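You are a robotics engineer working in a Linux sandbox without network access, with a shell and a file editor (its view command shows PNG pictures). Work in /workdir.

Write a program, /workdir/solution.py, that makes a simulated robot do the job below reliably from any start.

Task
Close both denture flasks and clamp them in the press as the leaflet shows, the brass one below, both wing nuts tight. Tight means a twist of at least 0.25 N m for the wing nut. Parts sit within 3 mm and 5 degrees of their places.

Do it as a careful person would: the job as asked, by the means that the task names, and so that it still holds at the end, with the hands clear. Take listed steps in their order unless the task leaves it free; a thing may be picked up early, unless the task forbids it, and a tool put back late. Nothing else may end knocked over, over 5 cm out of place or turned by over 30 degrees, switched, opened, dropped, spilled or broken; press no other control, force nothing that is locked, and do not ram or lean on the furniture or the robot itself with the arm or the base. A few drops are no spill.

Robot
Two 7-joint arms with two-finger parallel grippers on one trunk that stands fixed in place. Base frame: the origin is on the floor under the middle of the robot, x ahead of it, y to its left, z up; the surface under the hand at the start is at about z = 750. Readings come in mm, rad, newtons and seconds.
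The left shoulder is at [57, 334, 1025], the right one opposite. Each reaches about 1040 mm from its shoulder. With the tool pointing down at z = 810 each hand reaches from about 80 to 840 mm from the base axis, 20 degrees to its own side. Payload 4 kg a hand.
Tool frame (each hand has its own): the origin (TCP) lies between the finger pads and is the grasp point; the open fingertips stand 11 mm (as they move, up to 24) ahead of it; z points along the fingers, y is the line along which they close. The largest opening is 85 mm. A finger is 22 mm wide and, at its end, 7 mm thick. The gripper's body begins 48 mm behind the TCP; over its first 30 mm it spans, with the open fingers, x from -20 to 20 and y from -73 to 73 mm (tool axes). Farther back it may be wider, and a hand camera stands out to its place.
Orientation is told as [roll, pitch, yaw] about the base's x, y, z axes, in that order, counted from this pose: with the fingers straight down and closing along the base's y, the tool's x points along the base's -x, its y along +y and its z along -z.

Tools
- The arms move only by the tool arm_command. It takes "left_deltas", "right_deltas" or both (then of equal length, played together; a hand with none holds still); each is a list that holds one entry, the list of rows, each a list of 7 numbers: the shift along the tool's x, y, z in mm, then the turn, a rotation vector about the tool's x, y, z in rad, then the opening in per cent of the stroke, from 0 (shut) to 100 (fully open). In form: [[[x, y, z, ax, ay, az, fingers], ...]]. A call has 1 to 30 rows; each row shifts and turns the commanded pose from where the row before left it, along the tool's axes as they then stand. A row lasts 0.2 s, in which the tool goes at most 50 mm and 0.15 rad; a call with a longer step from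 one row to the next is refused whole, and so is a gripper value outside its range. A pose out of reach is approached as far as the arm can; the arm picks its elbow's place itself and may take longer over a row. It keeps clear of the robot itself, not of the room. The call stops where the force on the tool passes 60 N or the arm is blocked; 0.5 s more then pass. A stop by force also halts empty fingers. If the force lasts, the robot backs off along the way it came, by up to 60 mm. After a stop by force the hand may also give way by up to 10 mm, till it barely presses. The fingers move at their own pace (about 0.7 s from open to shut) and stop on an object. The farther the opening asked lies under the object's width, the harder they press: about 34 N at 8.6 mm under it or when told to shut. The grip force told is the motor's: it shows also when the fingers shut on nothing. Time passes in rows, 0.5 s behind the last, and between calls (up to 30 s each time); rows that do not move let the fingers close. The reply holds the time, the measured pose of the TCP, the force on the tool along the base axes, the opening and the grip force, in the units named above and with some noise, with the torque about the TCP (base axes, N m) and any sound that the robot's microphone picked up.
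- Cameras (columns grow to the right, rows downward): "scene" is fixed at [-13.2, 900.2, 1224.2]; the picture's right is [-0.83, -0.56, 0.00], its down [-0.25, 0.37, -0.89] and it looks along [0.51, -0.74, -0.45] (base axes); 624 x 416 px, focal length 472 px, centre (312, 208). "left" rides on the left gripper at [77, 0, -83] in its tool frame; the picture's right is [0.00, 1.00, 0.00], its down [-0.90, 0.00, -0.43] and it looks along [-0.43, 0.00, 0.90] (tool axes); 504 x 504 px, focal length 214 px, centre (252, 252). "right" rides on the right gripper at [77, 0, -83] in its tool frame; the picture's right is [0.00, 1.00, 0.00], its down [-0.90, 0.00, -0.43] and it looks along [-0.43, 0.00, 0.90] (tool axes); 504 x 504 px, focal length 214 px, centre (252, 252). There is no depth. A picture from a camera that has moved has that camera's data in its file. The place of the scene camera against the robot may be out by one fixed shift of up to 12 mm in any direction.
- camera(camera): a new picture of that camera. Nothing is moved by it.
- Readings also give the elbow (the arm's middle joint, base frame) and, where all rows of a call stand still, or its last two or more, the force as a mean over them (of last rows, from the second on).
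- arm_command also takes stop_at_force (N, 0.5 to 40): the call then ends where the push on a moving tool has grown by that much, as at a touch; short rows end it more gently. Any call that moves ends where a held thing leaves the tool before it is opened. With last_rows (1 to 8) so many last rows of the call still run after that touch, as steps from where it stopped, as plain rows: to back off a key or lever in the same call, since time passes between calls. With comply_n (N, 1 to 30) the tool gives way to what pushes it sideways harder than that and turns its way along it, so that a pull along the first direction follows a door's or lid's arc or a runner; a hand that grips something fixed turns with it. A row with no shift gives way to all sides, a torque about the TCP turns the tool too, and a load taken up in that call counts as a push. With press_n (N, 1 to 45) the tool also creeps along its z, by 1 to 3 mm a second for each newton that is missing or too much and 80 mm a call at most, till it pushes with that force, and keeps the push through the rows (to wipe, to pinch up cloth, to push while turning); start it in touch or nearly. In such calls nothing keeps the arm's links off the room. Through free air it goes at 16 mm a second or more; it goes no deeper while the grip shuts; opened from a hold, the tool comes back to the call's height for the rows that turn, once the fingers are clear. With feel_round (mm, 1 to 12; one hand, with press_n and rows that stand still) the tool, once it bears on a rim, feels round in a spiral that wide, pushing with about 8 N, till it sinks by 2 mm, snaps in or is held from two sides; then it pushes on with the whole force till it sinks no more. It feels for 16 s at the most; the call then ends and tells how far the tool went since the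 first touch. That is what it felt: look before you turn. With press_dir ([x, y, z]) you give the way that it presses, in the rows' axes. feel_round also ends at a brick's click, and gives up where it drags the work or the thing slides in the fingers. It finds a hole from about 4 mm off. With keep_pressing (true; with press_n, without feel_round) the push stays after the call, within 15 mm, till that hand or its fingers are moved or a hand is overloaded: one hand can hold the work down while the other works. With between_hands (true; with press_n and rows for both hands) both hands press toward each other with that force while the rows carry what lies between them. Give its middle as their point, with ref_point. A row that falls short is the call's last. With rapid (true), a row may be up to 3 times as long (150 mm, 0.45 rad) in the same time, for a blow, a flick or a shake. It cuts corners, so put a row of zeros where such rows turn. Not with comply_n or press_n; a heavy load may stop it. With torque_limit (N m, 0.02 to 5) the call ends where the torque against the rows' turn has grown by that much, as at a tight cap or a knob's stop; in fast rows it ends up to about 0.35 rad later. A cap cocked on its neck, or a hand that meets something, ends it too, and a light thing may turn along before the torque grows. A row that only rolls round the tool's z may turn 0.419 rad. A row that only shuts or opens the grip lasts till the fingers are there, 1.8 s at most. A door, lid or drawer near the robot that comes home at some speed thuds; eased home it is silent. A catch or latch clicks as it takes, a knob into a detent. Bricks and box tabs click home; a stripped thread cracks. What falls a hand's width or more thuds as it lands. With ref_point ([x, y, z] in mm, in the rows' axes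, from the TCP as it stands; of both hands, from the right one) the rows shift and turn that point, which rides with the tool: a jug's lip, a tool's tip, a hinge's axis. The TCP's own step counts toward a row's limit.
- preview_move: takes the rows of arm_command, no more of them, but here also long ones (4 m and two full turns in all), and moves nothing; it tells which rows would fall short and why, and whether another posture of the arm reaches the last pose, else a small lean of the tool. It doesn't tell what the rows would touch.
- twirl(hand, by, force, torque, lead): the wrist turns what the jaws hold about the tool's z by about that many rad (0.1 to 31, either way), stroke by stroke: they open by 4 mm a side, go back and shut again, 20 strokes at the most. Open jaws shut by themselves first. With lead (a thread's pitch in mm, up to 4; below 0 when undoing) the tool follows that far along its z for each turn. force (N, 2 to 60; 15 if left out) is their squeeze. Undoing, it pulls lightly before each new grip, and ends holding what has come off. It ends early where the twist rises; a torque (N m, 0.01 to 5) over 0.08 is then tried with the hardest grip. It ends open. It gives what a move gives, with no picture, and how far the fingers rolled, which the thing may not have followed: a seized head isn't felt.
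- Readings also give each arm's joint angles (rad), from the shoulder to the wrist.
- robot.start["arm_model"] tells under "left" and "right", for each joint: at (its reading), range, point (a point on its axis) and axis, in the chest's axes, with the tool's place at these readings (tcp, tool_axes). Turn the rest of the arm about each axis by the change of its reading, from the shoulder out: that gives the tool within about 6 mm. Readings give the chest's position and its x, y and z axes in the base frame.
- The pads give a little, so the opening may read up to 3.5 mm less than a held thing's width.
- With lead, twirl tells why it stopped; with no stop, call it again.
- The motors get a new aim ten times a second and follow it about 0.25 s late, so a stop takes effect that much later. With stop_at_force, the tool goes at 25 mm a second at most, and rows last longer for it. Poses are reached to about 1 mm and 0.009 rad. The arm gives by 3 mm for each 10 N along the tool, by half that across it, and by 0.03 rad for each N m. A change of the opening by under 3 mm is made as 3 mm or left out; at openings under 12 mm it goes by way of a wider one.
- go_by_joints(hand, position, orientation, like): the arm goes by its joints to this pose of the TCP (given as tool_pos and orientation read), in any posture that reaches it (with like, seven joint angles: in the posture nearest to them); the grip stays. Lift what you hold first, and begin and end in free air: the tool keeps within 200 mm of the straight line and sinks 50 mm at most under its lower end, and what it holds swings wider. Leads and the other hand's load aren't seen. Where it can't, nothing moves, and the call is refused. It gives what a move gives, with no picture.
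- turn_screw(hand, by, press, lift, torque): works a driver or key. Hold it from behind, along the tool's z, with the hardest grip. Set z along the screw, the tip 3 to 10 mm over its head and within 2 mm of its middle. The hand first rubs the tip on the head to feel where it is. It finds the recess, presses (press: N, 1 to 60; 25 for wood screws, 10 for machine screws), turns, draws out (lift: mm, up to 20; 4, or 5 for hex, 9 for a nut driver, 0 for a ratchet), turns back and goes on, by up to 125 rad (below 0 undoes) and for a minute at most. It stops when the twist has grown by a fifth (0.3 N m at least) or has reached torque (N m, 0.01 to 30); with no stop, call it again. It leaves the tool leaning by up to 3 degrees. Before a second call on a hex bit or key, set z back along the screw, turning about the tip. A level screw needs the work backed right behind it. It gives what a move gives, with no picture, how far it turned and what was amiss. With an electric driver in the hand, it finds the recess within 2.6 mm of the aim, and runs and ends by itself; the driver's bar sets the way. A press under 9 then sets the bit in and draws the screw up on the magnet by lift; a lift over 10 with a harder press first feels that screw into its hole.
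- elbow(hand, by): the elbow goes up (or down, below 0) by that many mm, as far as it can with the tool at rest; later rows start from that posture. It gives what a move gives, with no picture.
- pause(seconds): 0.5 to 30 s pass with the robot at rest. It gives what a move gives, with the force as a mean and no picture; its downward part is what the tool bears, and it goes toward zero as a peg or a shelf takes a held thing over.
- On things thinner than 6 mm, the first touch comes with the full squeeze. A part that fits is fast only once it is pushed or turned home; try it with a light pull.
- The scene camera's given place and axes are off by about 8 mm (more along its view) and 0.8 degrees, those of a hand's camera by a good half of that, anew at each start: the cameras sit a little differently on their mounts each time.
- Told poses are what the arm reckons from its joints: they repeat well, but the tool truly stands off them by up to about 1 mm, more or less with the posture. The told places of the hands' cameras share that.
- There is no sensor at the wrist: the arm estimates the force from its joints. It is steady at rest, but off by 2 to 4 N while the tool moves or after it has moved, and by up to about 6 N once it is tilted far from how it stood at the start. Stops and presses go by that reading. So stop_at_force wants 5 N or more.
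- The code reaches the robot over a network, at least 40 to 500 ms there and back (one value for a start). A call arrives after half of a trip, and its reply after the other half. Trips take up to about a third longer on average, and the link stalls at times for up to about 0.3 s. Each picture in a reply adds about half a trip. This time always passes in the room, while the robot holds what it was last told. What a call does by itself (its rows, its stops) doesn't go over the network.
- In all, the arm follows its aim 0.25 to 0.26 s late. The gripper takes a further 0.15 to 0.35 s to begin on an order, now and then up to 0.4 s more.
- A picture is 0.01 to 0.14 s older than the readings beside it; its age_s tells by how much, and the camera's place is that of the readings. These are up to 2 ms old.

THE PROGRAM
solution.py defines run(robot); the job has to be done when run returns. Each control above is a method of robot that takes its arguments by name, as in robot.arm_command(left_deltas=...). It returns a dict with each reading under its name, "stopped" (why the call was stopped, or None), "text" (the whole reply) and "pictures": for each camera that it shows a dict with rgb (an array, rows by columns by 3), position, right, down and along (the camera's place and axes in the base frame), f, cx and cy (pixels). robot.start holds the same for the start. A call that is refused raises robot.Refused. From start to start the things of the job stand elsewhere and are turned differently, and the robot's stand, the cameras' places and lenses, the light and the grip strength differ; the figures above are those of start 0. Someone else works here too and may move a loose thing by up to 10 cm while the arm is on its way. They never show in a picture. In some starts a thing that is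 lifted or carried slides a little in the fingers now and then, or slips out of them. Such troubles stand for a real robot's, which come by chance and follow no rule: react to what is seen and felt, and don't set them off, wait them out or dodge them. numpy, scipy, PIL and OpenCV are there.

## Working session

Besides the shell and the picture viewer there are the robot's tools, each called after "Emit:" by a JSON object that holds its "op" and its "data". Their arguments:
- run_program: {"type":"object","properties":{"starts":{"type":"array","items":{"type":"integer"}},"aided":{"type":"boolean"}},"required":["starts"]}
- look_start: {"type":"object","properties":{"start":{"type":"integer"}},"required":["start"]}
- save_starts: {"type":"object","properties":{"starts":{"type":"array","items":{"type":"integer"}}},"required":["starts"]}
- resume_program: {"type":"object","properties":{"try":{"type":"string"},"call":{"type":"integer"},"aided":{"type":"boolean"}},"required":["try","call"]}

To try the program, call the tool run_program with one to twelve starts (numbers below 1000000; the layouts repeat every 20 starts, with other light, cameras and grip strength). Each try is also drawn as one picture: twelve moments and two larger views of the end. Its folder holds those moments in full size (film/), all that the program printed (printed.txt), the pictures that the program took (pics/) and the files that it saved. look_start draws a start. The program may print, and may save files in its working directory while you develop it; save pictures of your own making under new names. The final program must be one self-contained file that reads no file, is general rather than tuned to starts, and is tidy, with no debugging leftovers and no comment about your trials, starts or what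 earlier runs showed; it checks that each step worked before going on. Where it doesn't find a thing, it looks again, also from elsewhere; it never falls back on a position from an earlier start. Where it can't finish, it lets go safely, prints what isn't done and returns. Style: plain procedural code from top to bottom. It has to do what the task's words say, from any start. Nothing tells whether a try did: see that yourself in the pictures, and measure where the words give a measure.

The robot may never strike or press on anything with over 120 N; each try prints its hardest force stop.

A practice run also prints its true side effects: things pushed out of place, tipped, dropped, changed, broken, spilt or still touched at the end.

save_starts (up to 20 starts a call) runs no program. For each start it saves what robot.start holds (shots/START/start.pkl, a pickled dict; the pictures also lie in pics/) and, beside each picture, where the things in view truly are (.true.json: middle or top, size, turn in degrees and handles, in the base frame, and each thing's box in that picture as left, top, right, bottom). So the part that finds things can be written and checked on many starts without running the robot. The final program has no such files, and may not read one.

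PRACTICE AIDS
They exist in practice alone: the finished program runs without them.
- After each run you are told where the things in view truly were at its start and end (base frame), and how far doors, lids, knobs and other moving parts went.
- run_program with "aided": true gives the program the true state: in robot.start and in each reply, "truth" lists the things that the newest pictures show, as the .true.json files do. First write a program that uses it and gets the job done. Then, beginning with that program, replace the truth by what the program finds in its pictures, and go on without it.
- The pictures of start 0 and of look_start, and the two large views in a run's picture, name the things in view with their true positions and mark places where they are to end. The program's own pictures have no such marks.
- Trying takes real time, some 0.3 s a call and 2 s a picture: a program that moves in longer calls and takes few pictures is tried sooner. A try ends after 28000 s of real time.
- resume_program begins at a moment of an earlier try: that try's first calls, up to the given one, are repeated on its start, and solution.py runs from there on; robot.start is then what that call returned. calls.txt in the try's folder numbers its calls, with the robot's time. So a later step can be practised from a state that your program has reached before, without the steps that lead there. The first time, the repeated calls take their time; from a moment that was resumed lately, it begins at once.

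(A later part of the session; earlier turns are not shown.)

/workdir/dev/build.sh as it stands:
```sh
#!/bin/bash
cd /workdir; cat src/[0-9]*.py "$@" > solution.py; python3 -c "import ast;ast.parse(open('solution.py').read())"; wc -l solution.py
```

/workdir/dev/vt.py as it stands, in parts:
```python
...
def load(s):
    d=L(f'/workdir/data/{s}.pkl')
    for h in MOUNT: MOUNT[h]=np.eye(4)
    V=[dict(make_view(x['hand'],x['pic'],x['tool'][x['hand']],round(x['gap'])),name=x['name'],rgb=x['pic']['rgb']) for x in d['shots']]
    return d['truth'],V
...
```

Emit:
{"op": "run_program", "data": {"starts": [138,139,140,141,142,143,144,145,146,147,148,149], "aided": false}}

```text
start 138: the program ran to its end; ended at 1087 s after 471 calls; force stops 0; side effects: none; picture: runs/058_start138/film.png
truly, at the start (base frame, mm): flask press middle [477.0, 52.0, 843.0], turned -114.0 degrees; brass flask bottom middle [288.0, 438.0, 778.0], turned 13.0 degrees; brass flask ring middle [467.0, 461.0, 775.0], turned -13.0 degrees; brass flask lid middle [479.0, 260.0, 766.0], turned -9.0 degrees; alloy flask bottom middle [301.0, -196.0, 778.0], turned 74.0 degrees; alloy flask ring middle [505.0, -160.0, 775.0], turned 12.0 degrees; alloy flask lid middle [559.0, -317.0, 765.0], turned -50.0 degrees; pressure bar middle [398.0, -369.0, 763.0], turned 48.0 degrees; press spring middle [400.0, 285.0, 769.0], turned 132.0 degrees; press spring middle [273.0, 56.0, 761.0], turned -114.0 degrees; wing nut middle [338.0, 57.0, 763.0], turned -107.0 degrees; wing nut middle [300.0, 204.0, 760.0], turned -10.0 degrees; right flask board middle [390.0, -224.0, 758.0], turned -90.0 degrees; left flask board middle [408.0, 358.0, 760.0], turned -95.0 degrees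; flask press leaflet middle [740.0, 31.0, 883.0], turned -97.0 degrees
truly, at the end (base frame, mm): flask press middle [477.0, 53.0, 843.0], turned -115.0 degrees; brass flask bottom middle [478.0, 52.0, 786.0], turned -115.0 degrees; brass flask ring middle [478.0, 52.0, 807.0], turned -115.0 degrees; brass flask lid middle [479.0, 52.0, 826.0], turned 65.0 degrees; alloy flask bottom middle [478.0, 52.0, 848.0], turned -115.0 degrees; alloy flask ring middle [477.0, 52.0, 869.0], turned 65.0 degrees; alloy flask lid middle [477.0, 51.0, 888.0], turned -115.0 degrees; pressure bar middle [478.0, 52.0, 896.0], turned 65.0 degrees; press spring middle [505.0, 112.0, 913.0], turned 81.0 degrees; press spring middle [450.0, -8.0, 912.0], turned -131.0 degrees; wing nut middle [505.0, 113.0, 937.0], turned 38.0 degrees; wing nut middle [450.0, -7.0, 936.0], turned -128.0 degrees; left flask board middle [408.0, 358.0, 760.0], turned -95.0 degrees; right flask board middle [390.0, -224.0, 758.0], turned -90.0 degrees
Both flasks are clamped in the press and both nuts are tight.

start 139: the program ran to its end; ended at 743 s after 229 calls; force stops 0; side effects: flasks alloy bottom on the floor; picture: runs/058_start139/film.png
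truly, at the start (base frame, mm): flask press middle [591.0, 62.0, 843.0], turned -77.0 degrees; brass flask bottom middle [458.0, 527.0, 775.0], turned 127.0 degrees; brass flask ring middle [616.0, 535.0, 773.0], turned -17.0 degrees; brass flask lid middle [430.0, 127.0, 758.0], turned 170.0 degrees; alloy flask bottom middle [445.0, -162.0, 778.0], turned 30.0 degrees; alloy flask ring middle [633.0, -143.0, 775.0], turned -53.0 degrees; alloy flask lid middle [695.0, -303.0, 766.0], turned 46.0 degrees; pressure bar middle [430.0, -363.0, 764.0], turned -62.0 degrees; press spring middle [372.0, 413.0, 761.0], turned 103.0 degrees; press spring middle [462.0, -29.0, 761.0], turned 126.0 degrees; wing nut middle [667.0, 286.0, 771.0], turned 105.0 degrees; wing nut middle [552.0, 234.0, 771.0], turned -99.0 degrees; left flask board middle [567.0, 368.0, 760.0], turned -88.0 degrees; right flask board middle [563.0, -234.0, 758.0], turned -88.0 degrees; flask press leaflet middle [883.0, 33.0, 883.0], turned -86.0 degrees
truly, at the end (base frame, mm): flask press middle [591.0, 62.0, 843.0], turned -77.0 degrees; brass flask bottom middle [591.0, 62.0, 786.0], turned -77.0 degrees; brass flask ring middle [591.0, 62.0, 807.0], turned -77.0 degrees; brass flask lid middle [592.0, 62.0, 826.0], turned -77.0 degrees; alloy flask ring middle [633.0, -143.0, 775.0], turned -53.0 degrees; alloy flask lid middle [695.0, -303.0, 766.0], turned 46.0 degrees; pressure bar middle [430.0, -363.0, 764.0], turned -62.0 degrees; press spring middle [372.0, 413.0, 761.0], turned 103.0 degrees; press spring middle [462.0, -29.0, 761.0], turned 126.0 degrees; wing nut middle [668.0, 286.0, 771.0], turned 105.0 degrees; wing nut middle [552.0, 234.0, 771.0], turned -99.0 degrees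; left flask board middle [567.0, 368.0, 760.0], turned -88.0 degrees; right flask board middle [563.0, -234.0, 758.0], turned -88.0 degrees
alloy bottom: it has slipped out of the fingers
Stopped: the alloy bottom was not found. Not done: alloy bottom, alloy ring, alloy lid, bar, first spring, second spring, first nut, second nut, tightening the nuts.

start 140: the program ran to its end; ended at 1041 s after 465 calls; force stops 0; side effects: none; picture: runs/058_start140/film.png
truly, at the start (base frame, mm): flask press middle [455.0, 115.0, 843.0], turned -90.0 degrees; brass flask bottom middle [318.0, 453.0, 778.0], turned -89.0 degrees; brass flask ring middle [574.0, 505.0, 772.0], turned -12.0 degrees; brass flask lid middle [461.0, 314.0, 766.0], turned 17.0 degrees; alloy flask bottom middle [295.0, 126.0, 770.0], turned -40.0 degrees; alloy flask ring middle [279.0, -65.0, 775.0], turned -4.0 degrees; alloy flask lid middle [524.0, -237.0, 766.0], turned -108.0 degrees; pressure bar middle [314.0, -260.0, 770.0], turned 114.0 degrees; press spring middle [380.0, 562.0, 761.0], turned 32.0 degrees; press spring middle [566.0, 44.0, 761.0], turned 133.0 degrees; wing nut middle [297.0, 557.0, 759.0], turned 12.0 degrees; wing nut middle [363.0, 246.0, 771.0], turned -69.0 degrees; right flask board middle [412.0, -157.0, 758.0], turned -94.0 degrees; left flask board middle [403.0, 384.0, 760.0], turned -89.0 degrees; flask press leaflet middle [739.0, 102.0, 883.0], turned -91.0 degrees
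truly, at the end (base frame, mm): flask press middle [455.0, 115.0, 843.0], turned -90.0 degrees; brass flask bottom middle [455.0, 114.0, 786.0], turned -90.0 degrees; brass flask ring middle [456.0, 114.0, 807.0], turned -90.0 degrees; brass flask lid middle [456.0, 115.0, 826.0], turned 90.0 degrees; alloy flask bottom middle [456.0, 115.0, 848.0], turned -91.0 degrees; alloy flask ring middle [455.0, 115.0, 869.0], turned -90.0 degrees; alloy flask lid middle [455.0, 115.0, 888.0], turned -91.0 degrees; pressure bar middle [456.0, 115.0, 896.0], turned -90.0 degrees; press spring middle [455.0, 48.0, 913.0], turned 26.0 degrees; press spring middle [455.0, 180.0, 913.0], turned 156.0 degrees; wing nut middle [455.0, 49.0, 937.0], turned 122.0 degrees; wing nut middle [455.0, 181.0, 937.0], turned -4.0 degrees; left flask board middle [403.0, 384.0, 760.0], turned -89.0 degrees; right flask board middle [412.0, -157.0, 758.0], turned -94.0 degrees
Both flasks are clamped in the press and both nuts are tight.

start 141: the program ran to its end; ended at 1278 s after 487 calls; force stops 0; side effects: none; picture: runs/058_start141/film.png
truly, at the start (base frame, mm): flask press middle [516.0, 95.0, 843.0], turned -85.0 degrees; brass flask bottom middle [314.0, 481.0, 778.0], turned 165.0 degrees; brass flask ring middle [522.0, 508.0, 775.0], turned 38.0 degrees; brass flask lid middle [528.0, 271.0, 766.0], turned 90.0 degrees; alloy flask bottom middle [307.0, -132.0, 778.0], turned -170.0 degrees; alloy flask ring middle [521.0, -155.0, 775.0], turned -156.0 degrees; alloy flask lid middle [502.0, -336.0, 766.0], turned -66.0 degrees; pressure bar middle [329.0, -341.0, 766.0], turned -108.0 degrees; press spring middle [408.0, 229.0, 760.0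], turned 175.0 degrees; press spring middle [348.0, 58.0, 761.0], turned -125.0 degrees; wing nut middle [362.0, 352.0, 771.0], turned -170.0 degrees; wing nut middle [327.0, 213.0, 763.0], turned -59.0 degrees; left flask board middle [455.0, 390.0, 760.0], turned -90.0 degrees; right flask board middle [458.0, -196.0, 758.0], turned -87.0 degrees; flask press leaflet middle [757.0, 139.0, 883.0], turned -88.0 degrees
truly, at the end (base frame, mm): flask press middle [516.0, 96.0, 843.0], turned -85.0 degrees; brass flask bottom middle [516.0, 96.0, 786.0], turned -85.0 degrees; brass flask ring middle [516.0, 95.0, 807.0], turned -85.0 degrees; brass flask lid middle [517.0, 95.0, 826.0], turned 96.0 degrees; alloy flask bottom middle [516.0, 96.0, 848.0], turned -84.0 degrees; alloy flask ring middle [516.0, 95.0, 869.0], turned 96.0 degrees; alloy flask lid middle [515.0, 95.0, 888.0], turned 96.0 degrees; pressure bar middle [516.0, 96.0, 896.0], turned -84.0 degrees; press spring middle [523.0, 30.0, 913.0], turned -56.0 degrees; press spring middle [509.0, 161.0, 913.0], turned -129.0 degrees; wing nut middle [509.0, 161.0, 937.0], turned -178.0 degrees; wing nut middle [522.0, 30.0, 937.0], turned 14.0 degrees; left flask board middle [455.0, 390.0, 760.0], turned -90.0 degrees; right flask board middle [458.0, -196.0, 758.0], turned -87.0 degrees
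brass bottom: it has slipped out of the fingers
alloy ring: it has slipped out of the fingers
second spring: it has been moved
Both flasks are clamped in the press and both nuts are tight.

start 142: the program ran to its end; ended at 1059 s after 440 calls; force stops 0; side effects: none; picture: runs/058_start142/film.png
truly, at the start (base frame, mm): flask press middle [588.0, 64.0, 843.0], turned -99.0 degrees; brass flask bottom middle [332.0, 472.0, 778.0], turned -167.0 degrees; brass flask ring middle [570.0, 419.0, 775.0], turned -94.0 degrees; brass flask lid middle [570.0, 278.0, 766.0], turned -94.0 degrees; alloy flask bottom middle [381.0, -170.0, 778.0], turned 58.0 degrees; alloy flask ring middle [571.0, -119.0, 775.0], turned -34.0 degrees; alloy flask lid middle [586.0, -288.0, 766.0], turned 175.0 degrees; pressure bar middle [389.0, -338.0, 767.0], turned 81.0 degrees; press spring middle [746.0, 407.0, 761.0], turned 39.0 degrees; press spring middle [579.0, 182.0, 760.0], turned 170.0 degrees; wing nut middle [445.0, 121.0, 763.0], turned 85.0 degrees; wing nut middle [445.0, 32.0, 763.0], turned 112.0 degrees; left flask board middle [482.0, 355.0, 760.0], turned -94.0 degrees; right flask board middle [505.0, -210.0, 758.0], turned -90.0 degrees; flask press leaflet middle [834.0, 96.0, 883.0], turned -79.0 degrees
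truly, at the end (base frame, mm): flask press middle [588.0, 64.0, 843.0], turned -99.0 degrees; brass flask bottom middle [588.0, 64.0, 786.0], turned -99.0 degrees; brass flask ring middle [588.0, 63.0, 807.0], turned -99.0 degrees; brass flask lid middle [588.0, 63.0, 826.0], turned -99.0 degrees; alloy flask bottom middle [588.0, 64.0, 848.0], turned -99.0 degrees; alloy flask ring middle [588.0, 63.0, 869.0], turned -99.0 degrees; alloy flask lid middle [588.0, 64.0, 888.0], turned -98.0 degrees; pressure bar middle [588.0, 64.0, 896.0], turned -99.0 degrees; press spring middle [598.0, 128.0, 913.0], turned 24.0 degrees; press spring middle [578.0, -2.0, 912.0], turned 48.0 degrees; wing nut middle [598.0, 129.0, 937.0], turned -145.0 degrees; wing nut middle [578.0, -1.0, 936.0], turned 155.0 degrees; left flask board middle [482.0, 355.0, 760.0], turned -94.0 degrees; right flask board middle [505.0, -210.0, 758.0], turned -90.0 degrees
Both flasks are clamped in the press and both nuts are tight.

start 143: the program ran to its end; ended at 1376 s after 622 calls; force stops 0; side effects: none; picture: runs/058_start143/film.png
truly, at the start (base frame, mm): flask press middle [444.0, 113.0, 843.0], turned -91.0 degrees; brass flask bottom middle [277.0, 523.0, 778.0], turned 38.0 degrees; brass flask ring middle [589.0, 470.0, 772.0], turned -22.0 degrees; brass flask lid middle [499.0, 320.0, 766.0], turned -90.0 degrees; alloy flask bottom middle [297.0, -65.0, 778.0], turned 15.0 degrees; alloy flask ring middle [472.0, -113.0, 775.0], turned 105.0 degrees; alloy flask lid middle [539.0, -292.0, 765.0], turned -60.0 degrees; pressure bar middle [399.0, -291.0, 763.0], turned 93.0 degrees; press spring middle [332.0, 215.0, 761.0], turned -87.0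 degrees; press spring middle [320.0, 53.0, 761.0], turned 10.0 degrees; wing nut middle [332.0, 162.0, 763.0], turned 101.0 degrees; wing nut middle [423.0, 583.0, 763.0], turned -84.0 degrees; left flask board middle [405.0, 390.0, 760.0], turned -90.0 degrees; right flask board middle [399.0, -145.0, 758.0], turned -91.0 degrees; flask press leaflet middle [729.0, 131.0, 883.0], turned -92.0 degrees
truly, at the end (base frame, mm): flask press middle [443.0, 113.0, 843.0], turned -91.0 degrees; brass flask bottom middle [444.0, 113.0, 786.0], turned -92.0 degrees; brass flask ring middle [444.0, 112.0, 807.0], turned -92.0 degrees; brass flask lid middle [444.0, 112.0, 826.0], turned -92.0 degrees; alloy flask bottom middle [444.0, 113.0, 848.0], turned -92.0 degrees; alloy flask ring middle [444.0, 112.0, 869.0], turned 88.0 degrees; alloy flask lid middle [444.0, 112.0, 888.0], turned -92.0 degrees; pressure bar middle [443.0, 112.0, 896.0], turned -92.0 degrees; press spring middle [442.0, 46.0, 912.0], turned -111.0 degrees; press spring middle [445.0, 178.0, 913.0], turned -9.0 degrees; wing nut middle [442.0, 47.0, 936.0], turned 80.0 degrees; wing nut middle [445.0, 179.0, 937.0], turned 43.0 degrees; left flask board middle [405.0, 390.0, 760.0], turned -90.0 degrees; right flask board middle [399.0, -145.0, 758.0], turned -91.0 degrees; flask press leaflet middle [729.0, 131.0, 883.0], turned -92.0 degrees
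brass bottom: it has slipped out of the fingers
brass bottom: it has shifted in the fingers
brass bottom: it has slipped out of the fingers
alloy bottom: it has slipped out of the fingers
alloy ring: it has slipped out of the fingers
alloy lid: it has slipped out of the fingers
bar: it has slipped out of the fingers
second spring: the fingers met something
second spring: the fingers met something
Both flasks are clamped in the press and both nuts are tight.

start 144: the program ran to its end; ended at 984 s after 449 calls; force stops 0; side effects: none; picture: runs/058_start144/film.png
truly, at the start (base frame, mm): flask press middle [464.0, 102.0, 843.0], turned -97.0 degrees; brass flask bottom middle [281.0, 246.0, 778.0], turned -109.0 degrees; brass flask ring middle [579.0, 486.0, 774.0], turned -102.0 degrees; brass flask lid middle [472.0, 292.0, 766.0], turned 0.0 degrees; alloy flask bottom middle [299.0, 12.0, 775.0], turned 90.0 degrees; alloy flask ring middle [532.0, -115.0, 775.0], turned 3.0 degrees; alloy flask lid middle [519.0, -290.0, 766.0], turned 76.0 degrees; pressure bar middle [328.0, -224.0, 770.0], turned 123.0 degrees; press spring middle [479.0, 420.0, 769.0], turned 132.0 degrees; press spring middle [571.0, 134.0, 761.0], turned -133.0 degrees; wing nut middle [248.0, 92.0, 763.0], turned -157.0 degrees; wing nut middle [350.0, 560.0, 763.0], turned -159.0 degrees; right flask board middle [400.0, -167.0, 758.0], turned -94.0 degrees; left flask board middle [405.0, 390.0, 760.0], turned -90.0 degrees; flask press leaflet middle [711.0, 147.0, 883.0], turned -89.0 degrees
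truly, at the end (base frame, mm): flask press middle [464.0, 102.0, 843.0], turned -97.0 degrees; brass flask bottom middle [465.0, 102.0, 786.0], turned -97.0 degrees; brass flask ring middle [465.0, 101.0, 807.0], turned -97.0 degrees; brass flask lid middle [466.0, 102.0, 826.0], turned 83.0 degrees; alloy flask bottom middle [464.0, 102.0, 848.0], turned -80.0 degrees; alloy flask ring middle [464.0, 103.0, 869.0], turned 83.0 degrees; alloy flask lid middle [464.0, 103.0, 888.0], turned 83.0 degrees; pressure bar middle [465.0, 102.0, 896.0], turned -97.0 degrees; press spring middle [473.0, 167.0, 913.0], turned 131.0 degrees; press spring middle [457.0, 36.0, 913.0], turned -138.0 degrees; wing nut middle [473.0, 167.0, 937.0], turned 138.0 degrees; wing nut middle [456.0, 36.0, 937.0], turned -180.0 degrees; left flask board middle [405.0, 390.0, 760.0], turned -90.0 degrees; right flask board middle [400.0, -167.0, 758.0], turned -94.0 degrees; flask press leaflet middle [711.0, 147.0, 883.0], turned -89.0 degrees
brass bottom: it has slipped out of the fingers
alloy bottom: it has slipped out of the fingers
Both flasks are clamped in the press and both nuts are tight.

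start 145: the program ran to its end; ended at 1262 s after 482 calls; force stops 0; side effects: none; picture: runs/058_start145/film.png
truly, at the start (base frame, mm): flask press middle [633.0, 61.0, 843.0], turned -102.0 degrees; brass flask bottom middle [485.0, 443.0, 778.0], turned 36.0 degrees; brass flask ring middle [668.0, 506.0, 772.0], turned 70.0 degrees; brass flask lid middle [617.0, 236.0, 766.0], turned 82.0 degrees; alloy flask bottom middle [458.0, -180.0, 778.0], turned -85.0 degrees; alloy flask ring middle [610.0, -157.0, 775.0], turned -104.0 degrees; alloy flask lid middle [653.0, -352.0, 766.0], turned 109.0 degrees; pressure bar middle [472.0, -347.0, 768.0], turned -108.0 degrees; press spring middle [682.0, 370.0, 769.0], turned 104.0 degrees; press spring middle [359.0, 309.0, 761.0], turned -149.0 degrees; wing nut middle [501.0, 66.0, 763.0], turned 147.0 degrees; wing nut middle [411.0, 232.0, 771.0], turned -130.0 degrees; left flask board middle [556.0, 345.0, 760.0], turned -93.0 degrees; right flask board middle [547.0, -243.0, 758.0], turned -85.0 degrees
truly, at the end (base frame, mm): flask press middle [634.0, 61.0, 843.0], turned -102.0 degrees; brass flask bottom middle [634.0, 61.0, 786.0], turned -102.0 degrees; brass flask ring middle [634.0, 61.0, 807.0], turned -102.0 degrees; brass flask lid middle [634.0, 61.0, 826.0], turned 78.0 degrees; alloy flask bottom middle [634.0, 61.0, 848.0], turned -102.0 degrees; alloy flask ring middle [634.0, 62.0, 869.0], turned -102.0 degrees; alloy flask lid middle [634.0, 62.0, 888.0], turned 78.0 degrees; pressure bar middle [634.0, 62.0, 896.0], turned 78.0 degrees; press spring middle [647.0, 126.0, 913.0], turned 118.0 degrees; press spring middle [621.0, -3.0, 913.0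], turned -143.0 degrees; wing nut middle [647.0, 126.0, 936.0], turned 107.0 degrees; wing nut middle [620.0, -3.0, 937.0], turned 34.0 degrees; left flask board middle [556.0, 345.0, 760.0], turned -93.0 degrees; right flask board middle [547.0, -243.0, 758.0], turned -85.0 degrees
Both flasks are clamped in the press and both nuts are tight.

start 146: the program ran to its end; ended at 1154 s after 448 calls; force stops 0; side effects: none; picture: runs/058_start146/film.png
truly, at the start (base frame, mm): flask press middle [582.0, 105.0, 843.0], turned -97.0 degrees; brass flask bottom middle [342.0, 421.0, 778.0], turned -17.0 degrees; brass flask ring middle [599.0, 493.0, 775.0], turned -172.0 degrees; brass flask lid middle [580.0, 309.0, 766.0], turned 144.0 degrees; alloy flask bottom middle [388.0, -60.0, 778.0], turned -47.0 degrees; alloy flask ring middle [613.0, -83.0, 775.0], turned 75.0 degrees; alloy flask lid middle [651.0, -298.0, 766.0], turned 158.0 degrees; pressure bar middle [370.0, -229.0, 764.0], turned 92.0 degrees; press spring middle [354.0, 192.0, 761.0], turned -159.0 degrees; press spring middle [469.0, 109.0, 761.0], turned -1.0 degrees; wing nut middle [333.0, 66.0, 763.0], turned -72.0 degrees; wing nut middle [340.0, 289.0, 771.0], turned 162.0 degrees; left flask board middle [480.0, 396.0, 760.0], turned -93.0 degrees; right flask board middle [505.0, -171.0, 758.0], turned -89.0 degrees
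truly, at the end (base frame, mm): flask press middle [582.0, 105.0, 843.0], turned -97.0 degrees; brass flask bottom middle [582.0, 105.0, 786.0], turned -97.0 degrees; brass flask ring middle [582.0, 104.0, 807.0], turned 83.0 degrees; brass flask lid middle [582.0, 105.0, 826.0], turned 83.0 degrees; alloy flask bottom middle [582.0, 105.0, 848.0], turned -97.0 degrees; alloy flask ring middle [582.0, 105.0, 869.0], turned -97.0 degrees; alloy flask lid middle [582.0, 104.0, 888.0], turned 83.0 degrees; pressure bar middle [582.0, 105.0, 896.0], turned -97.0 degrees; press spring middle [573.0, 39.0, 912.0], turned -175.0 degrees; press spring middle [590.0, 170.0, 913.0], turned -10.0 degrees; wing nut middle [590.0, 171.0, 937.0], turned 53.0 degrees; wing nut middle [573.0, 40.0, 936.0], turned 76.0 degrees; left flask board middle [480.0, 396.0, 760.0], turned -93.0 degrees; right flask board middle [505.0, -171.0, 758.0], turned -89.0 degrees
first spring: it has been moved
Both flasks are clamped in the press and both nuts are tight.

start 147: the program ran to its end; ended at 1171 s after 458 calls; force stops 0; side effects: none; picture: runs/058_start147/film.png
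truly, at the start (base frame, mm): flask press middle [475.0, 129.0, 843.0], turned -79.0 degrees; brass flask bottom middle [349.0, 593.0, 775.0], turned 102.0 degrees; brass flask ring middle [534.0, 544.0, 775.0], turned 102.0 degrees; brass flask lid middle [522.0, 361.0, 766.0], turned 143.0 degrees; alloy flask bottom middle [317.0, -318.0, 778.0], turned 100.0 degrees; alloy flask ring middle [541.0, -114.0, 775.0], turned -90.0 degrees; alloy flask lid middle [556.0, -317.0, 766.0], turned -132.0 degrees; pressure bar middle [430.0, -310.0, 767.0], turned 98.0 degrees; press spring middle [337.0, 460.0, 769.0], turned -76.0 degrees; press spring middle [352.0, 79.0, 761.0], turned 61.0 degrees; wing nut middle [326.0, 153.0, 763.0], turned -130.0 degrees; wing nut middle [347.0, 295.0, 771.0], turned 65.0 degrees; left flask board middle [465.0, 429.0, 760.0], turned -91.0 degrees; right flask board middle [457.0, -184.0, 758.0], turned -90.0 degrees; flask press leaflet middle [785.0, 105.0, 883.0], turned -92.0 degrees
truly, at the end (base frame, mm): flask press middle [475.0, 129.0, 843.0], turned -79.0 degrees; brass flask bottom middle [476.0, 129.0, 786.0], turned -80.0 degrees; brass flask ring middle [476.0, 128.0, 807.0], turned 100.0 degrees; brass flask lid middle [475.0, 128.0, 826.0], turned 100.0 degrees; alloy flask bottom middle [475.0, 129.0, 848.0], turned -80.0 degrees; alloy flask ring middle [476.0, 129.0, 869.0], turned -80.0 degrees; alloy flask lid middle [476.0, 129.0, 888.0], turned -80.0 degrees; pressure bar middle [476.0, 130.0, 896.0], turned 101.0 degrees; press spring middle [488.0, 63.0, 913.0], turned -76.0 degrees; press spring middle [464.0, 194.0, 913.0], turned 55.0 degrees; wing nut middle [463.0, 194.0, 937.0], turned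 -4.0 degrees; wing nut middle [487.0, 64.0, 937.0], turned 131.0 degrees; left flask board middle [465.0, 429.0, 760.0], turned -91.0 degrees; right flask board middle [457.0, -184.0, 758.0], turned -90.0 degrees
brass bottom: it has been moved
Both flasks are clamped in the press and both nuts are tight.

start 148: the program ran to its end; ended at 1131 s after 466 calls; force stops 0; side effects: none; picture: runs/058_start148/film.png
truly, at the start (base frame, mm): flask press middle [495.0, 111.0, 843.0], turned -88.0 degrees; brass flask bottom middle [346.0, 448.0, 778.0], turned 71.0 degrees; brass flask ring middle [499.0, 411.0, 775.0], turned 85.0 degrees; brass flask lid middle [487.0, 273.0, 766.0], turned -69.0 degrees; alloy flask bottom middle [297.0, -89.0, 778.0], turned 76.0 degrees; alloy flask ring middle [505.0, -147.0, 775.0], turned -89.0 degrees; alloy flask lid middle [566.0, -296.0, 764.0], turned 114.0 degrees; pressure bar middle [405.0, -294.0, 765.0], turned -79.0 degrees; press spring middle [392.0, 598.0, 761.0], turned -145.0 degrees; press spring middle [329.0, 276.0, 769.0], turned 149.0 degrees; wing nut middle [243.0, 131.0, 763.0], turned -74.0 degrees; wing nut middle [302.0, 329.0, 771.0], turned -136.0 degrees; right flask board middle [419.0, -144.0, 758.0], turned -89.0 degrees; left flask board middle [405.0, 390.0, 760.0], turned -90.0 degrees; flask press leaflet middle [744.0, 110.0, 883.0], turned -93.0 degrees
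truly, at the end (base frame, mm): flask press middle [495.0, 111.0, 843.0], turned -88.0 degrees; brass flask bottom middle [495.0, 111.0, 786.0], turned -88.0 degrees; brass flask ring middle [496.0, 110.0, 807.0], turned 92.0 degrees; brass flask lid middle [495.0, 111.0, 826.0], turned -88.0 degrees; alloy flask bottom middle [495.0, 111.0, 848.0], turned -88.0 degrees; alloy flask ring middle [495.0, 111.0, 869.0], turned -88.0 degrees; alloy flask lid middle [495.0, 111.0, 888.0], turned 91.0 degrees; pressure bar middle [495.0, 111.0, 896.0], turned 92.0 degrees; press spring middle [497.0, 45.0, 913.0], turned -148.0 degrees; press spring middle [493.0, 176.0, 913.0], turned 149.0 degrees; wing nut middle [493.0, 177.0, 937.0], turned -45.0 degrees; wing nut middle [497.0, 45.0, 937.0], turned 155.0 degrees; left flask board middle [405.0, 390.0, 760.0], turned -90.0 degrees; right flask board middle [419.0, -144.0, 758.0], turned -89.0 degrees
second spring: it has been moved
Both flasks are clamped in the press and both nuts are tight.

start 149: the program ran to its end; ended at 1001 s after 437 calls; force stops 0; side effects: none; picture: runs/058_start149/film.png
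truly, at the start (base frame, mm): flask press middle [493.0, -24.0, 843.0], turned -83.0 degrees; brass flask bottom middle [363.0, 345.0, 778.0], turned -54.0 degrees; brass flask ring middle [587.0, 354.0, 775.0], turned -55.0 degrees; brass flask lid middle [570.0, 192.0, 766.0], turned 25.0 degrees; alloy flask bottom middle [321.0, -40.0, 770.0], turned 51.0 degrees; alloy flask ring middle [332.0, -268.0, 775.0], turned 70.0 degrees; alloy flask lid middle [602.0, -382.0, 766.0], turned 110.0 degrees; pressure bar middle [357.0, -494.0, 766.0], turned -60.0 degrees; press spring middle [476.0, 175.0, 769.0], turned -167.0 degrees; press spring middle [625.0, -88.0, 761.0], turned 179.0 degrees; wing nut middle [298.0, 82.0, 763.0], turned 71.0 degrees; wing nut middle [270.0, 195.0, 763.0], turned 115.0 degrees; right flask board middle [444.0, -343.0, 758.0], turned -87.0 degrees; left flask board middle [455.0, 240.0, 760.0], turned -90.0 degrees; flask press leaflet middle [760.0, -30.0, 883.0], turned -89.0 degrees
truly, at the end (base frame, mm): flask press middle [493.0, -24.0, 843.0], turned -83.0 degrees; brass flask bottom middle [494.0, -25.0, 786.0], turned -83.0 degrees; brass flask ring middle [494.0, -24.0, 807.0], turned -84.0 degrees; brass flask lid middle [493.0, -24.0, 826.0], turned 97.0 degrees; alloy flask bottom middle [493.0, -24.0, 848.0], turned -83.0 degrees; alloy flask ring middle [494.0, -25.0, 869.0], turned 97.0 degrees; alloy flask lid middle [494.0, -25.0, 888.0], turned 97.0 degrees; pressure bar middle [494.0, -25.0, 896.0], turned -83.0 degrees; press spring middle [485.0, 41.0, 913.0], turned -162.0 degrees; press spring middle [502.0, -90.0, 913.0], turned -174.0 degrees; wing nut middle [485.0, 41.0, 937.0], turned 167.0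 degrees; wing nut middle [501.0, -90.0, 937.0], turned 2.0 degrees; right flask board middle [444.0, -343.0, 758.0], turned -87.0 degrees; left flask board middle [455.0, 240.0, 760.0], turned -90.0 degrees
Both flasks are clamped in the press and both nuts are tight.
```

View /workdir/runs/058_start139/film.png

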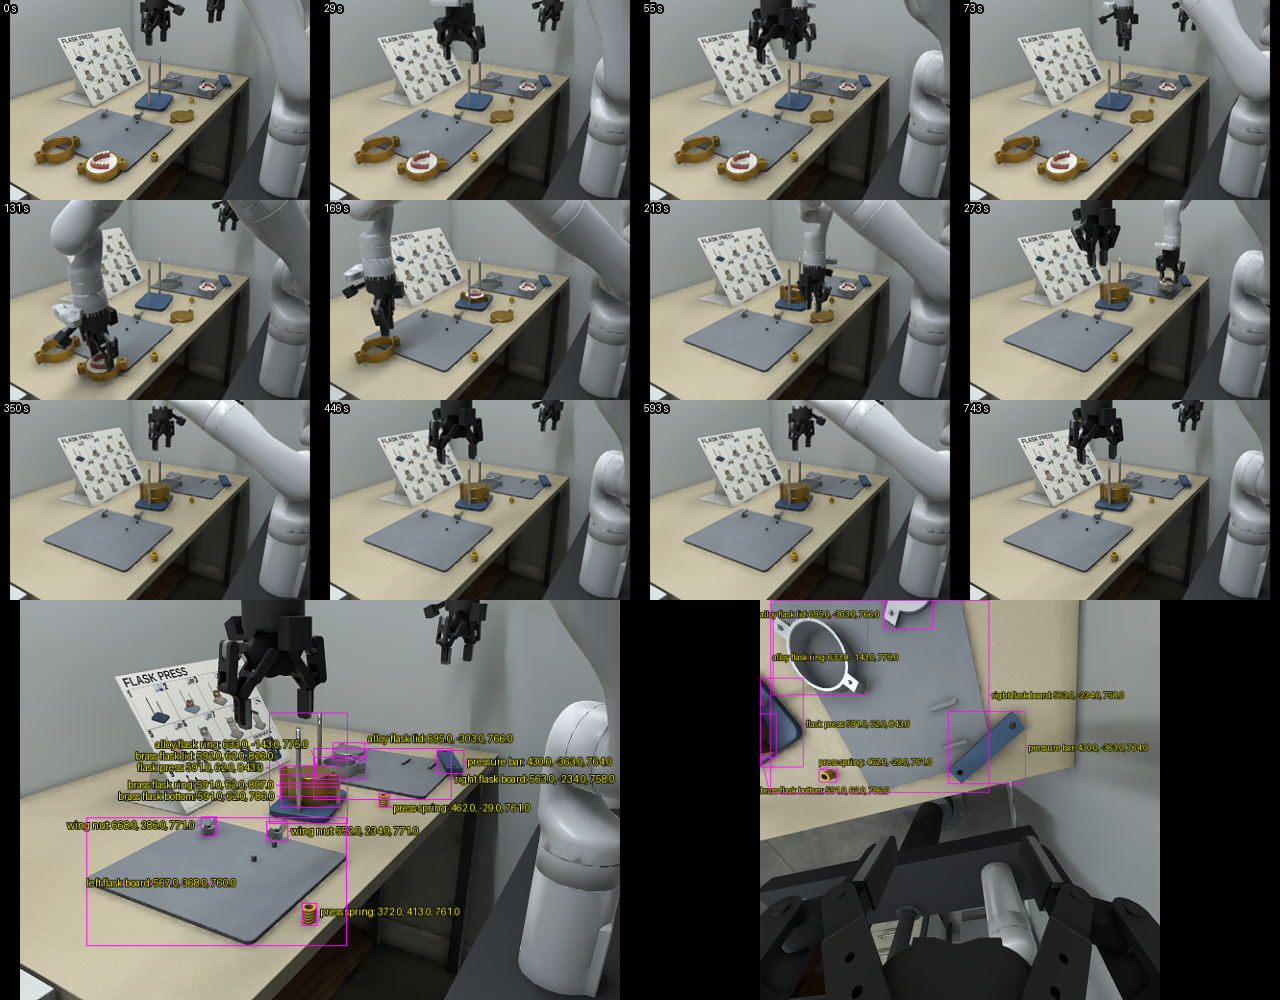

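```bash
cd /workdir; ls runs/058_start139/pics | head -100 | tr '\n' ' '; echo; grep -c camera runs/058_start139/calls.txt; sed -n 100,150p runs/058_start139/calls.txt | tr '\n' ';'; cat dev/rv.py; cat dev/resume.py; cat dev/callno.sh
```

```text
000_left.json 000_left.png 000_right.json 000_right.png 000_scene.json 000_scene.png 006_left.json 006_left.png 009_left.json 009_left.png 011_left.json 011_left.png 014_left.json 014_left.png 019_right.json 019_right.png 022_right.json 022_right.png 025_right.json 025_right.png 028_right.json 028_right.png 030_right.json 030_right.png 033_right.json 033_right.png 039_left.json 039_left.png 041_left.json 041_left.png 044_left.json 044_left.png 047_left.json 047_left.png 049_left.json 049_left.png 053_left.json 053_left.png 058_left.json 058_left.png 062_left.json 062_left.png 066_left.json 066_left.png 069_left.json 069_left.png 073_left.json 073_left.png 075_left.json 075_left.png 079_left.json 079_left.png 084_left.json 084_left.png 087_left.json 087_left.png 091_left.json 091_left.png 094_left.json 094_left.png 098_left.json 098_left.png 100_left.json 100_left.png 104_left.json 104_left.png 109_left.json 109_left.png 112_left.json 112_left.png 116_left.json 116_left.png 120_left.json 120_left.png 124_right.json 124_right.png 127_right.json 127_right.png 130_right.json 130_right.png 134_right.json 134_right.png 144_left.json 144_left.png 146_left.json 146_left.png 149_left.json 149_left.png 151_left.json 151_left.png 154_left.json 154_left.png 156_left.json 156_left.png 159_left.json 159_left.png 161_left.json 161_left.png 163_left.json 163_left.png 
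87
100 259.6 s arm_command;101 259.6 s camera;102 263.4 s arm_command;103 266.1 s arm_command;104 266.2 s camera;105 269.8 s arm_command;106 271.5 s arm_command;107 273.2 s arm_command;108 273.3 s camera;109 280.0 s arm_command;110 281.6 s arm_command;111 283.5 s arm_command;112 287.6 s arm_command;113 288.6 s go_by_joints;114 292.9 s arm_command;115 294.3 s arm_command;116 294.4 s camera;117 298.9 s arm_command;118 299.0 s camera;119 313.4 s arm_command;120 313.5 s camera;121 317.9 s arm_command;122 317.9 s camera;123 330.5 s arm_command;124 330.6 s camera;125 335.1 s arm_command;126 335.1 s camera;127 350.3 s arm_command;128 350.4 s camera;129 353.9 s arm_command;130 353.9 s camera;131 357.3 s arm_command;132 357.4 s camera;133 360.8 s arm_command;134 360.9 s camera;135 394.7 s arm_command;136 394.8 s camera;137 397.5 s arm_command;138 397.5 s camera;139 400.1 s arm_command;140 400.2 s camera;141 406.4 s arm_command;142 406.4 s camera;143 410.9 s arm_command;144 412.2 s go_by_joints;145 416.5 s arm_command;146 417.7 s arm_command;147 417.7 s camera;148 420.4 s arm_command;149 420.5 s camera;150 426.7 s arm_command;import sys,glob,pickle,time
for f in sorted(glob.glob('/workdir/src/[0-9]*.py')): exec(compile(open(f).read(),f,'exec'))
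sys.path.insert(0,'/workdir/dev')
from mont import mont,L
np.set_printoptions(precision=2,suppress=True,linewidth=200)
def V(run,n,state=True):
    d=L(glob.glob(f'/workdir/runs/{run}/v{n:03d}.pkl')[0])
    if state:
        MOUNT.update(d['mount']); TABLE_TINT.update(d['tint']); THINGS[:]=d['things']; AIM.update(d['aim']); OPENING.update(d['opening'])
        STATE.update(table=d['table'],press=THINGS[0],held=None,busy=None)
    return dict(make_view(d['hand'],d['pic'],d['tool'],d['gap']),rgb=d['pic']['rgb'],truth=d['truth'],n=n)
def TH(name): return [t for t in THINGS if t.get('name')==name][0]
def desc(F): return f'{F[:3,3].round(1)} yaw {math.degrees(yaw_of(F)):.1f} tilt {math.degrees(tilt_of(F)):.1f}'
def draw(view,things,box=None,s=2,others=(),extra=None):
    im=cv2.resize(view['rgb'].astype(np.uint8),None,fx=s,fy=s,interpolation=cv2.INTER_CUBIC); allp=[]
    for k,F in things:
        p,h=visible_edges(view,SHAPES[k],F,others)
        if not len(p): continue
        px,_=project(view,apply(F,p)); n=edge_normals(view,px,h@F[:3,:3].T); o,c=edge_offsets(view,px,n,1.2)
        allp.append(px)
        for q,cc in zip(px,c): cv2.circle(im,tuple(int(v) for v in ((q+.5)*s-.5)*16),16 if s>2 else 12,(0,255,0) if cc>.4 else (255,0,0),-1,cv2.LINE_AA,4)
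    if extra is not None:
        for q in project(view,extra)[0]: cv2.circle(im,tuple(int(v) for v in ((q+.5)*s-.5)*16),24,(0,0,255),-1,cv2.LINE_AA,4)
    if box and allp:
        allp=np.concatenate(allp); c=((allp.min(0)+allp.max(0))/2*s).astype(int); c=np.clip(c,box//2,504*s-box//2)
        im=im[c[1]-box//2:c[1]+box//2,c[0]-box//2:c[0]+box//2]
    elif box: im=im[:box,:box]
    return np.ascontiguousarray(im)
def sheet(ims,name,cols=3):
    h=max(i.shape[0] for i in ims); w=max(i.shape[1] for i in ims); rows=-(-len(ims)//cols)
    out=np.zeros((rows*h,min(cols,len(ims))*w,3),np.uint8)
    for k,i in enumerate(ims): out[k//cols*h:k//cols*h+i.shape[0],k%cols*w:k%cols*w+i.shape[1]]=i
    cv2.imwrite(f'/workdir/view/{name}.png',out[...,::-1])

def _restore(robot, run, n, held=None, hand=None):
    d = _pk.load(open(f"/workdir/runs/{run}/v{n:03d}.pkl", "rb"))
    MOUNT.update(d["mount"]); TABLE_TINT.update(d["tint"]); THINGS[:] = d["things"]; AIM.update(d["aim"]); OPENING.update(d["opening"])
    for t in THINGS: t["tried"] = []; t["troubles"] = min(t.get("troubles", 0), 1)
    STATE.update(robot=robot, reply=robot.start, table=d["table"], press=THINGS[0], held=None, stale=False, busy=hand)
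    if held: STATE["held"] = [t for t in THINGS if t.get("name") == held][0]
    _H["truth"] = d["truth"]; _H["score"] = _H["mscore"] = 0
def _st(hand, label=""):
    look(hand); r = STATE["reply"]
    ts = [(t["name"].split()[-1][:3], t["centre"], t["yaw"], t["tilt"]) for t in _H["truth"] if t["name"] in ("flask press", "pressure bar") or "nut" in t["name"] and t["centre"][2] > 850]
    _log(label, "tcp", np.array(r[hand + "_tool_pos"]), f"yaw{AIM[hand][3]:.2f}", "F", r[hand + "_wrist_force"], "Mz", r[hand + "_moment"][2], "gap", r[hand + "_finger_gap"], *ts)
#!/bin/bash
grep -n camera /workdir/runs/$1/calls.txt | sed -n "$2p" | cut -c1-120
```

```bash
cd /workdir; cp -r src /tmp/src_058; dev/build.sh dev/harness.py; python3 - <<'EOF'
import cv2,numpy as np,json,glob
fs=sorted(glob.glob('/workdir/runs/058_start139/pics/1[23]*_right.png'))+sorted(glob.glob('/workdir/runs/058_start139/pics/14[46]_left.png'))
print(fs)
ims=[cv2.imread(f) for f in fs]
for f in fs: print(f[-14:], json.load(open(f[:-3]+'json'))['position'])
cv2.imwrite('/workdir/view/a.png',np.vstack([np.hstack(ims[:3]),np.hstack(ims[3:6])]))
EOF
```

```text
1857 solution.py
['/workdir/runs/058_start139/pics/124_right.png', '/workdir/runs/058_start139/pics/127_right.png', '/workdir/runs/058_start139/pics/130_right.png', '/workdir/runs/058_start139/pics/134_right.png', '/workdir/runs/058_start139/pics/144_left.png', '/workdir/runs/058_start139/pics/146_left.png']
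/124_right.png [479.1, -187.6, 929.6]
/127_right.png [477.9, -135.3, 929.3]
/130_right.png [454.4, -85.2, 931.5]
/134_right.png [454.4, -85.1, 911.3]
s/144_left.png [611.7, 33.1, 1015.4]
s/146_left.png [589.7, 20.4, 1010.9]
```

Emit:
{"op": "run_program", "data": {"starts": [139,144], "aided": true}}

```text
start 139: the program ran to its end; ended at 1200 s after 547 calls; force stops 0; side effects: none; picture: runs/059_start139/film.png
truly, at the start (base frame, mm): flask press middle [591.0, 62.0, 843.0], turned -77.0 degrees; brass flask bottom middle [458.0, 527.0, 775.0], turned 127.0 degrees; brass flask ring middle [616.0, 535.0, 773.0], turned -17.0 degrees; brass flask lid middle [430.0, 127.0, 758.0], turned 170.0 degrees; alloy flask bottom middle [445.0, -162.0, 778.0], turned 30.0 degrees; alloy flask ring middle [633.0, -143.0, 775.0], turned -53.0 degrees; alloy flask lid middle [695.0, -303.0, 766.0], turned 46.0 degrees; pressure bar middle [430.0, -363.0, 764.0], turned -62.0 degrees; press spring middle [372.0, 413.0, 761.0], turned 103.0 degrees; press spring middle [462.0, -29.0, 761.0], turned 126.0 degrees; wing nut middle [667.0, 286.0, 771.0], turned 105.0 degrees; wing nut middle [552.0, 234.0, 771.0], turned -99.0 degrees; left flask board middle [567.0, 368.0, 760.0], turned -88.0 degrees; right flask board middle [563.0, -234.0, 758.0], turned -88.0 degrees; flask press leaflet middle [883.0, 33.0, 883.0], turned -86.0 degrees
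truly, at the end (base frame, mm): flask press middle [591.0, 62.0, 843.0], turned -77.0 degrees; brass flask bottom middle [591.0, 61.0, 786.0], turned -77.0 degrees; brass flask ring middle [591.0, 61.0, 807.0], turned -77.0 degrees; brass flask lid middle [591.0, 62.0, 826.0], turned -77.0 degrees; alloy flask bottom middle [591.0, 62.0, 848.0], turned -77.0 degrees; alloy flask ring middle [591.0, 62.0, 869.0], turned -77.0 degrees; alloy flask lid middle [591.0, 62.0, 888.0], turned 103.0 degrees; pressure bar middle [592.0, 62.0, 896.0], turned -77.0 degrees; press spring middle [607.0, -2.0, 912.0], turned 119.0 degrees; press spring middle [576.0, 125.0, 913.0], turned 124.0 degrees; wing nut middle [576.0, 126.0, 937.0], turned -91.0 degrees; wing nut middle [606.0, -2.0, 936.0], turned -43.0 degrees; left flask board middle [567.0, 368.0, 760.0], turned -88.0 degrees; right flask board middle [563.0, -234.0, 758.0], turned -88.0 degrees
first nut: it has slipped out of the fingers
second nut: it has slipped out of the fingers
second nut: there is no clear way
second nut: there is no clear way
second nut: there is no clear way
second nut: the grip missed
Both flasks are clamped in the press and both nuts are tight.

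start 144: the program ran to its end; ended at 998 s after 467 calls; force stops 0; side effects: none; picture: runs/059_start144/film.png
truly, at the start (base frame, mm): flask press middle [464.0, 102.0, 843.0], turned -97.0 degrees; brass flask bottom middle [281.0, 246.0, 778.0], turned -109.0 degrees; brass flask ring middle [579.0, 486.0, 774.0], turned -102.0 degrees; brass flask lid middle [472.0, 292.0, 766.0], turned 0.0 degrees; alloy flask bottom middle [299.0, 12.0, 775.0], turned 90.0 degrees; alloy flask ring middle [532.0, -115.0, 775.0], turned 3.0 degrees; alloy flask lid middle [519.0, -290.0, 766.0], turned 76.0 degrees; pressure bar middle [328.0, -224.0, 770.0], turned 123.0 degrees; press spring middle [479.0, 420.0, 769.0], turned 132.0 degrees; press spring middle [571.0, 134.0, 761.0], turned -133.0 degrees; wing nut middle [248.0, 92.0, 763.0], turned -157.0 degrees; wing nut middle [350.0, 560.0, 763.0], turned -159.0 degrees; right flask board middle [400.0, -167.0, 758.0], turned -94.0 degrees; left flask board middle [405.0, 390.0, 760.0], turned -90.0 degrees; flask press leaflet middle [711.0, 147.0, 883.0], turned -89.0 degrees
truly, at the end (base frame, mm): flask press middle [464.0, 102.0, 843.0], turned -97.0 degrees; brass flask bottom middle [464.0, 102.0, 786.0], turned -97.0 degrees; brass flask ring middle [464.0, 102.0, 807.0], turned -97.0 degrees; brass flask lid middle [463.0, 102.0, 826.0], turned 83.0 degrees; alloy flask bottom middle [464.0, 102.0, 848.0], turned -97.0 degrees; alloy flask ring middle [464.0, 103.0, 869.0], turned 83.0 degrees; alloy flask lid middle [464.0, 102.0, 888.0], turned 83.0 degrees; pressure bar middle [463.0, 103.0, 896.0], turned -97.0 degrees; press spring middle [472.0, 167.0,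 913.0], turned 140.0 degrees; press spring middle [456.0, 37.0, 913.0], turned -145.0 degrees; wing nut middle [456.0, 37.0, 937.0], turned -100.0 degrees; wing nut middle [472.0, 168.0, 937.0], turned 131.0 degrees; left flask board middle [405.0, 390.0, 760.0], turned -90.0 degrees; right flask board middle [400.0, -167.0, 758.0], turned -94.0 degrees; flask press leaflet middle [711.0, 147.0, 883.0], turned -89.0 degrees
alloy bottom: it has slipped out of the fingers
second nut: it has slipped out of the fingers
Both flasks are clamped in the press and both nuts are tight.
```

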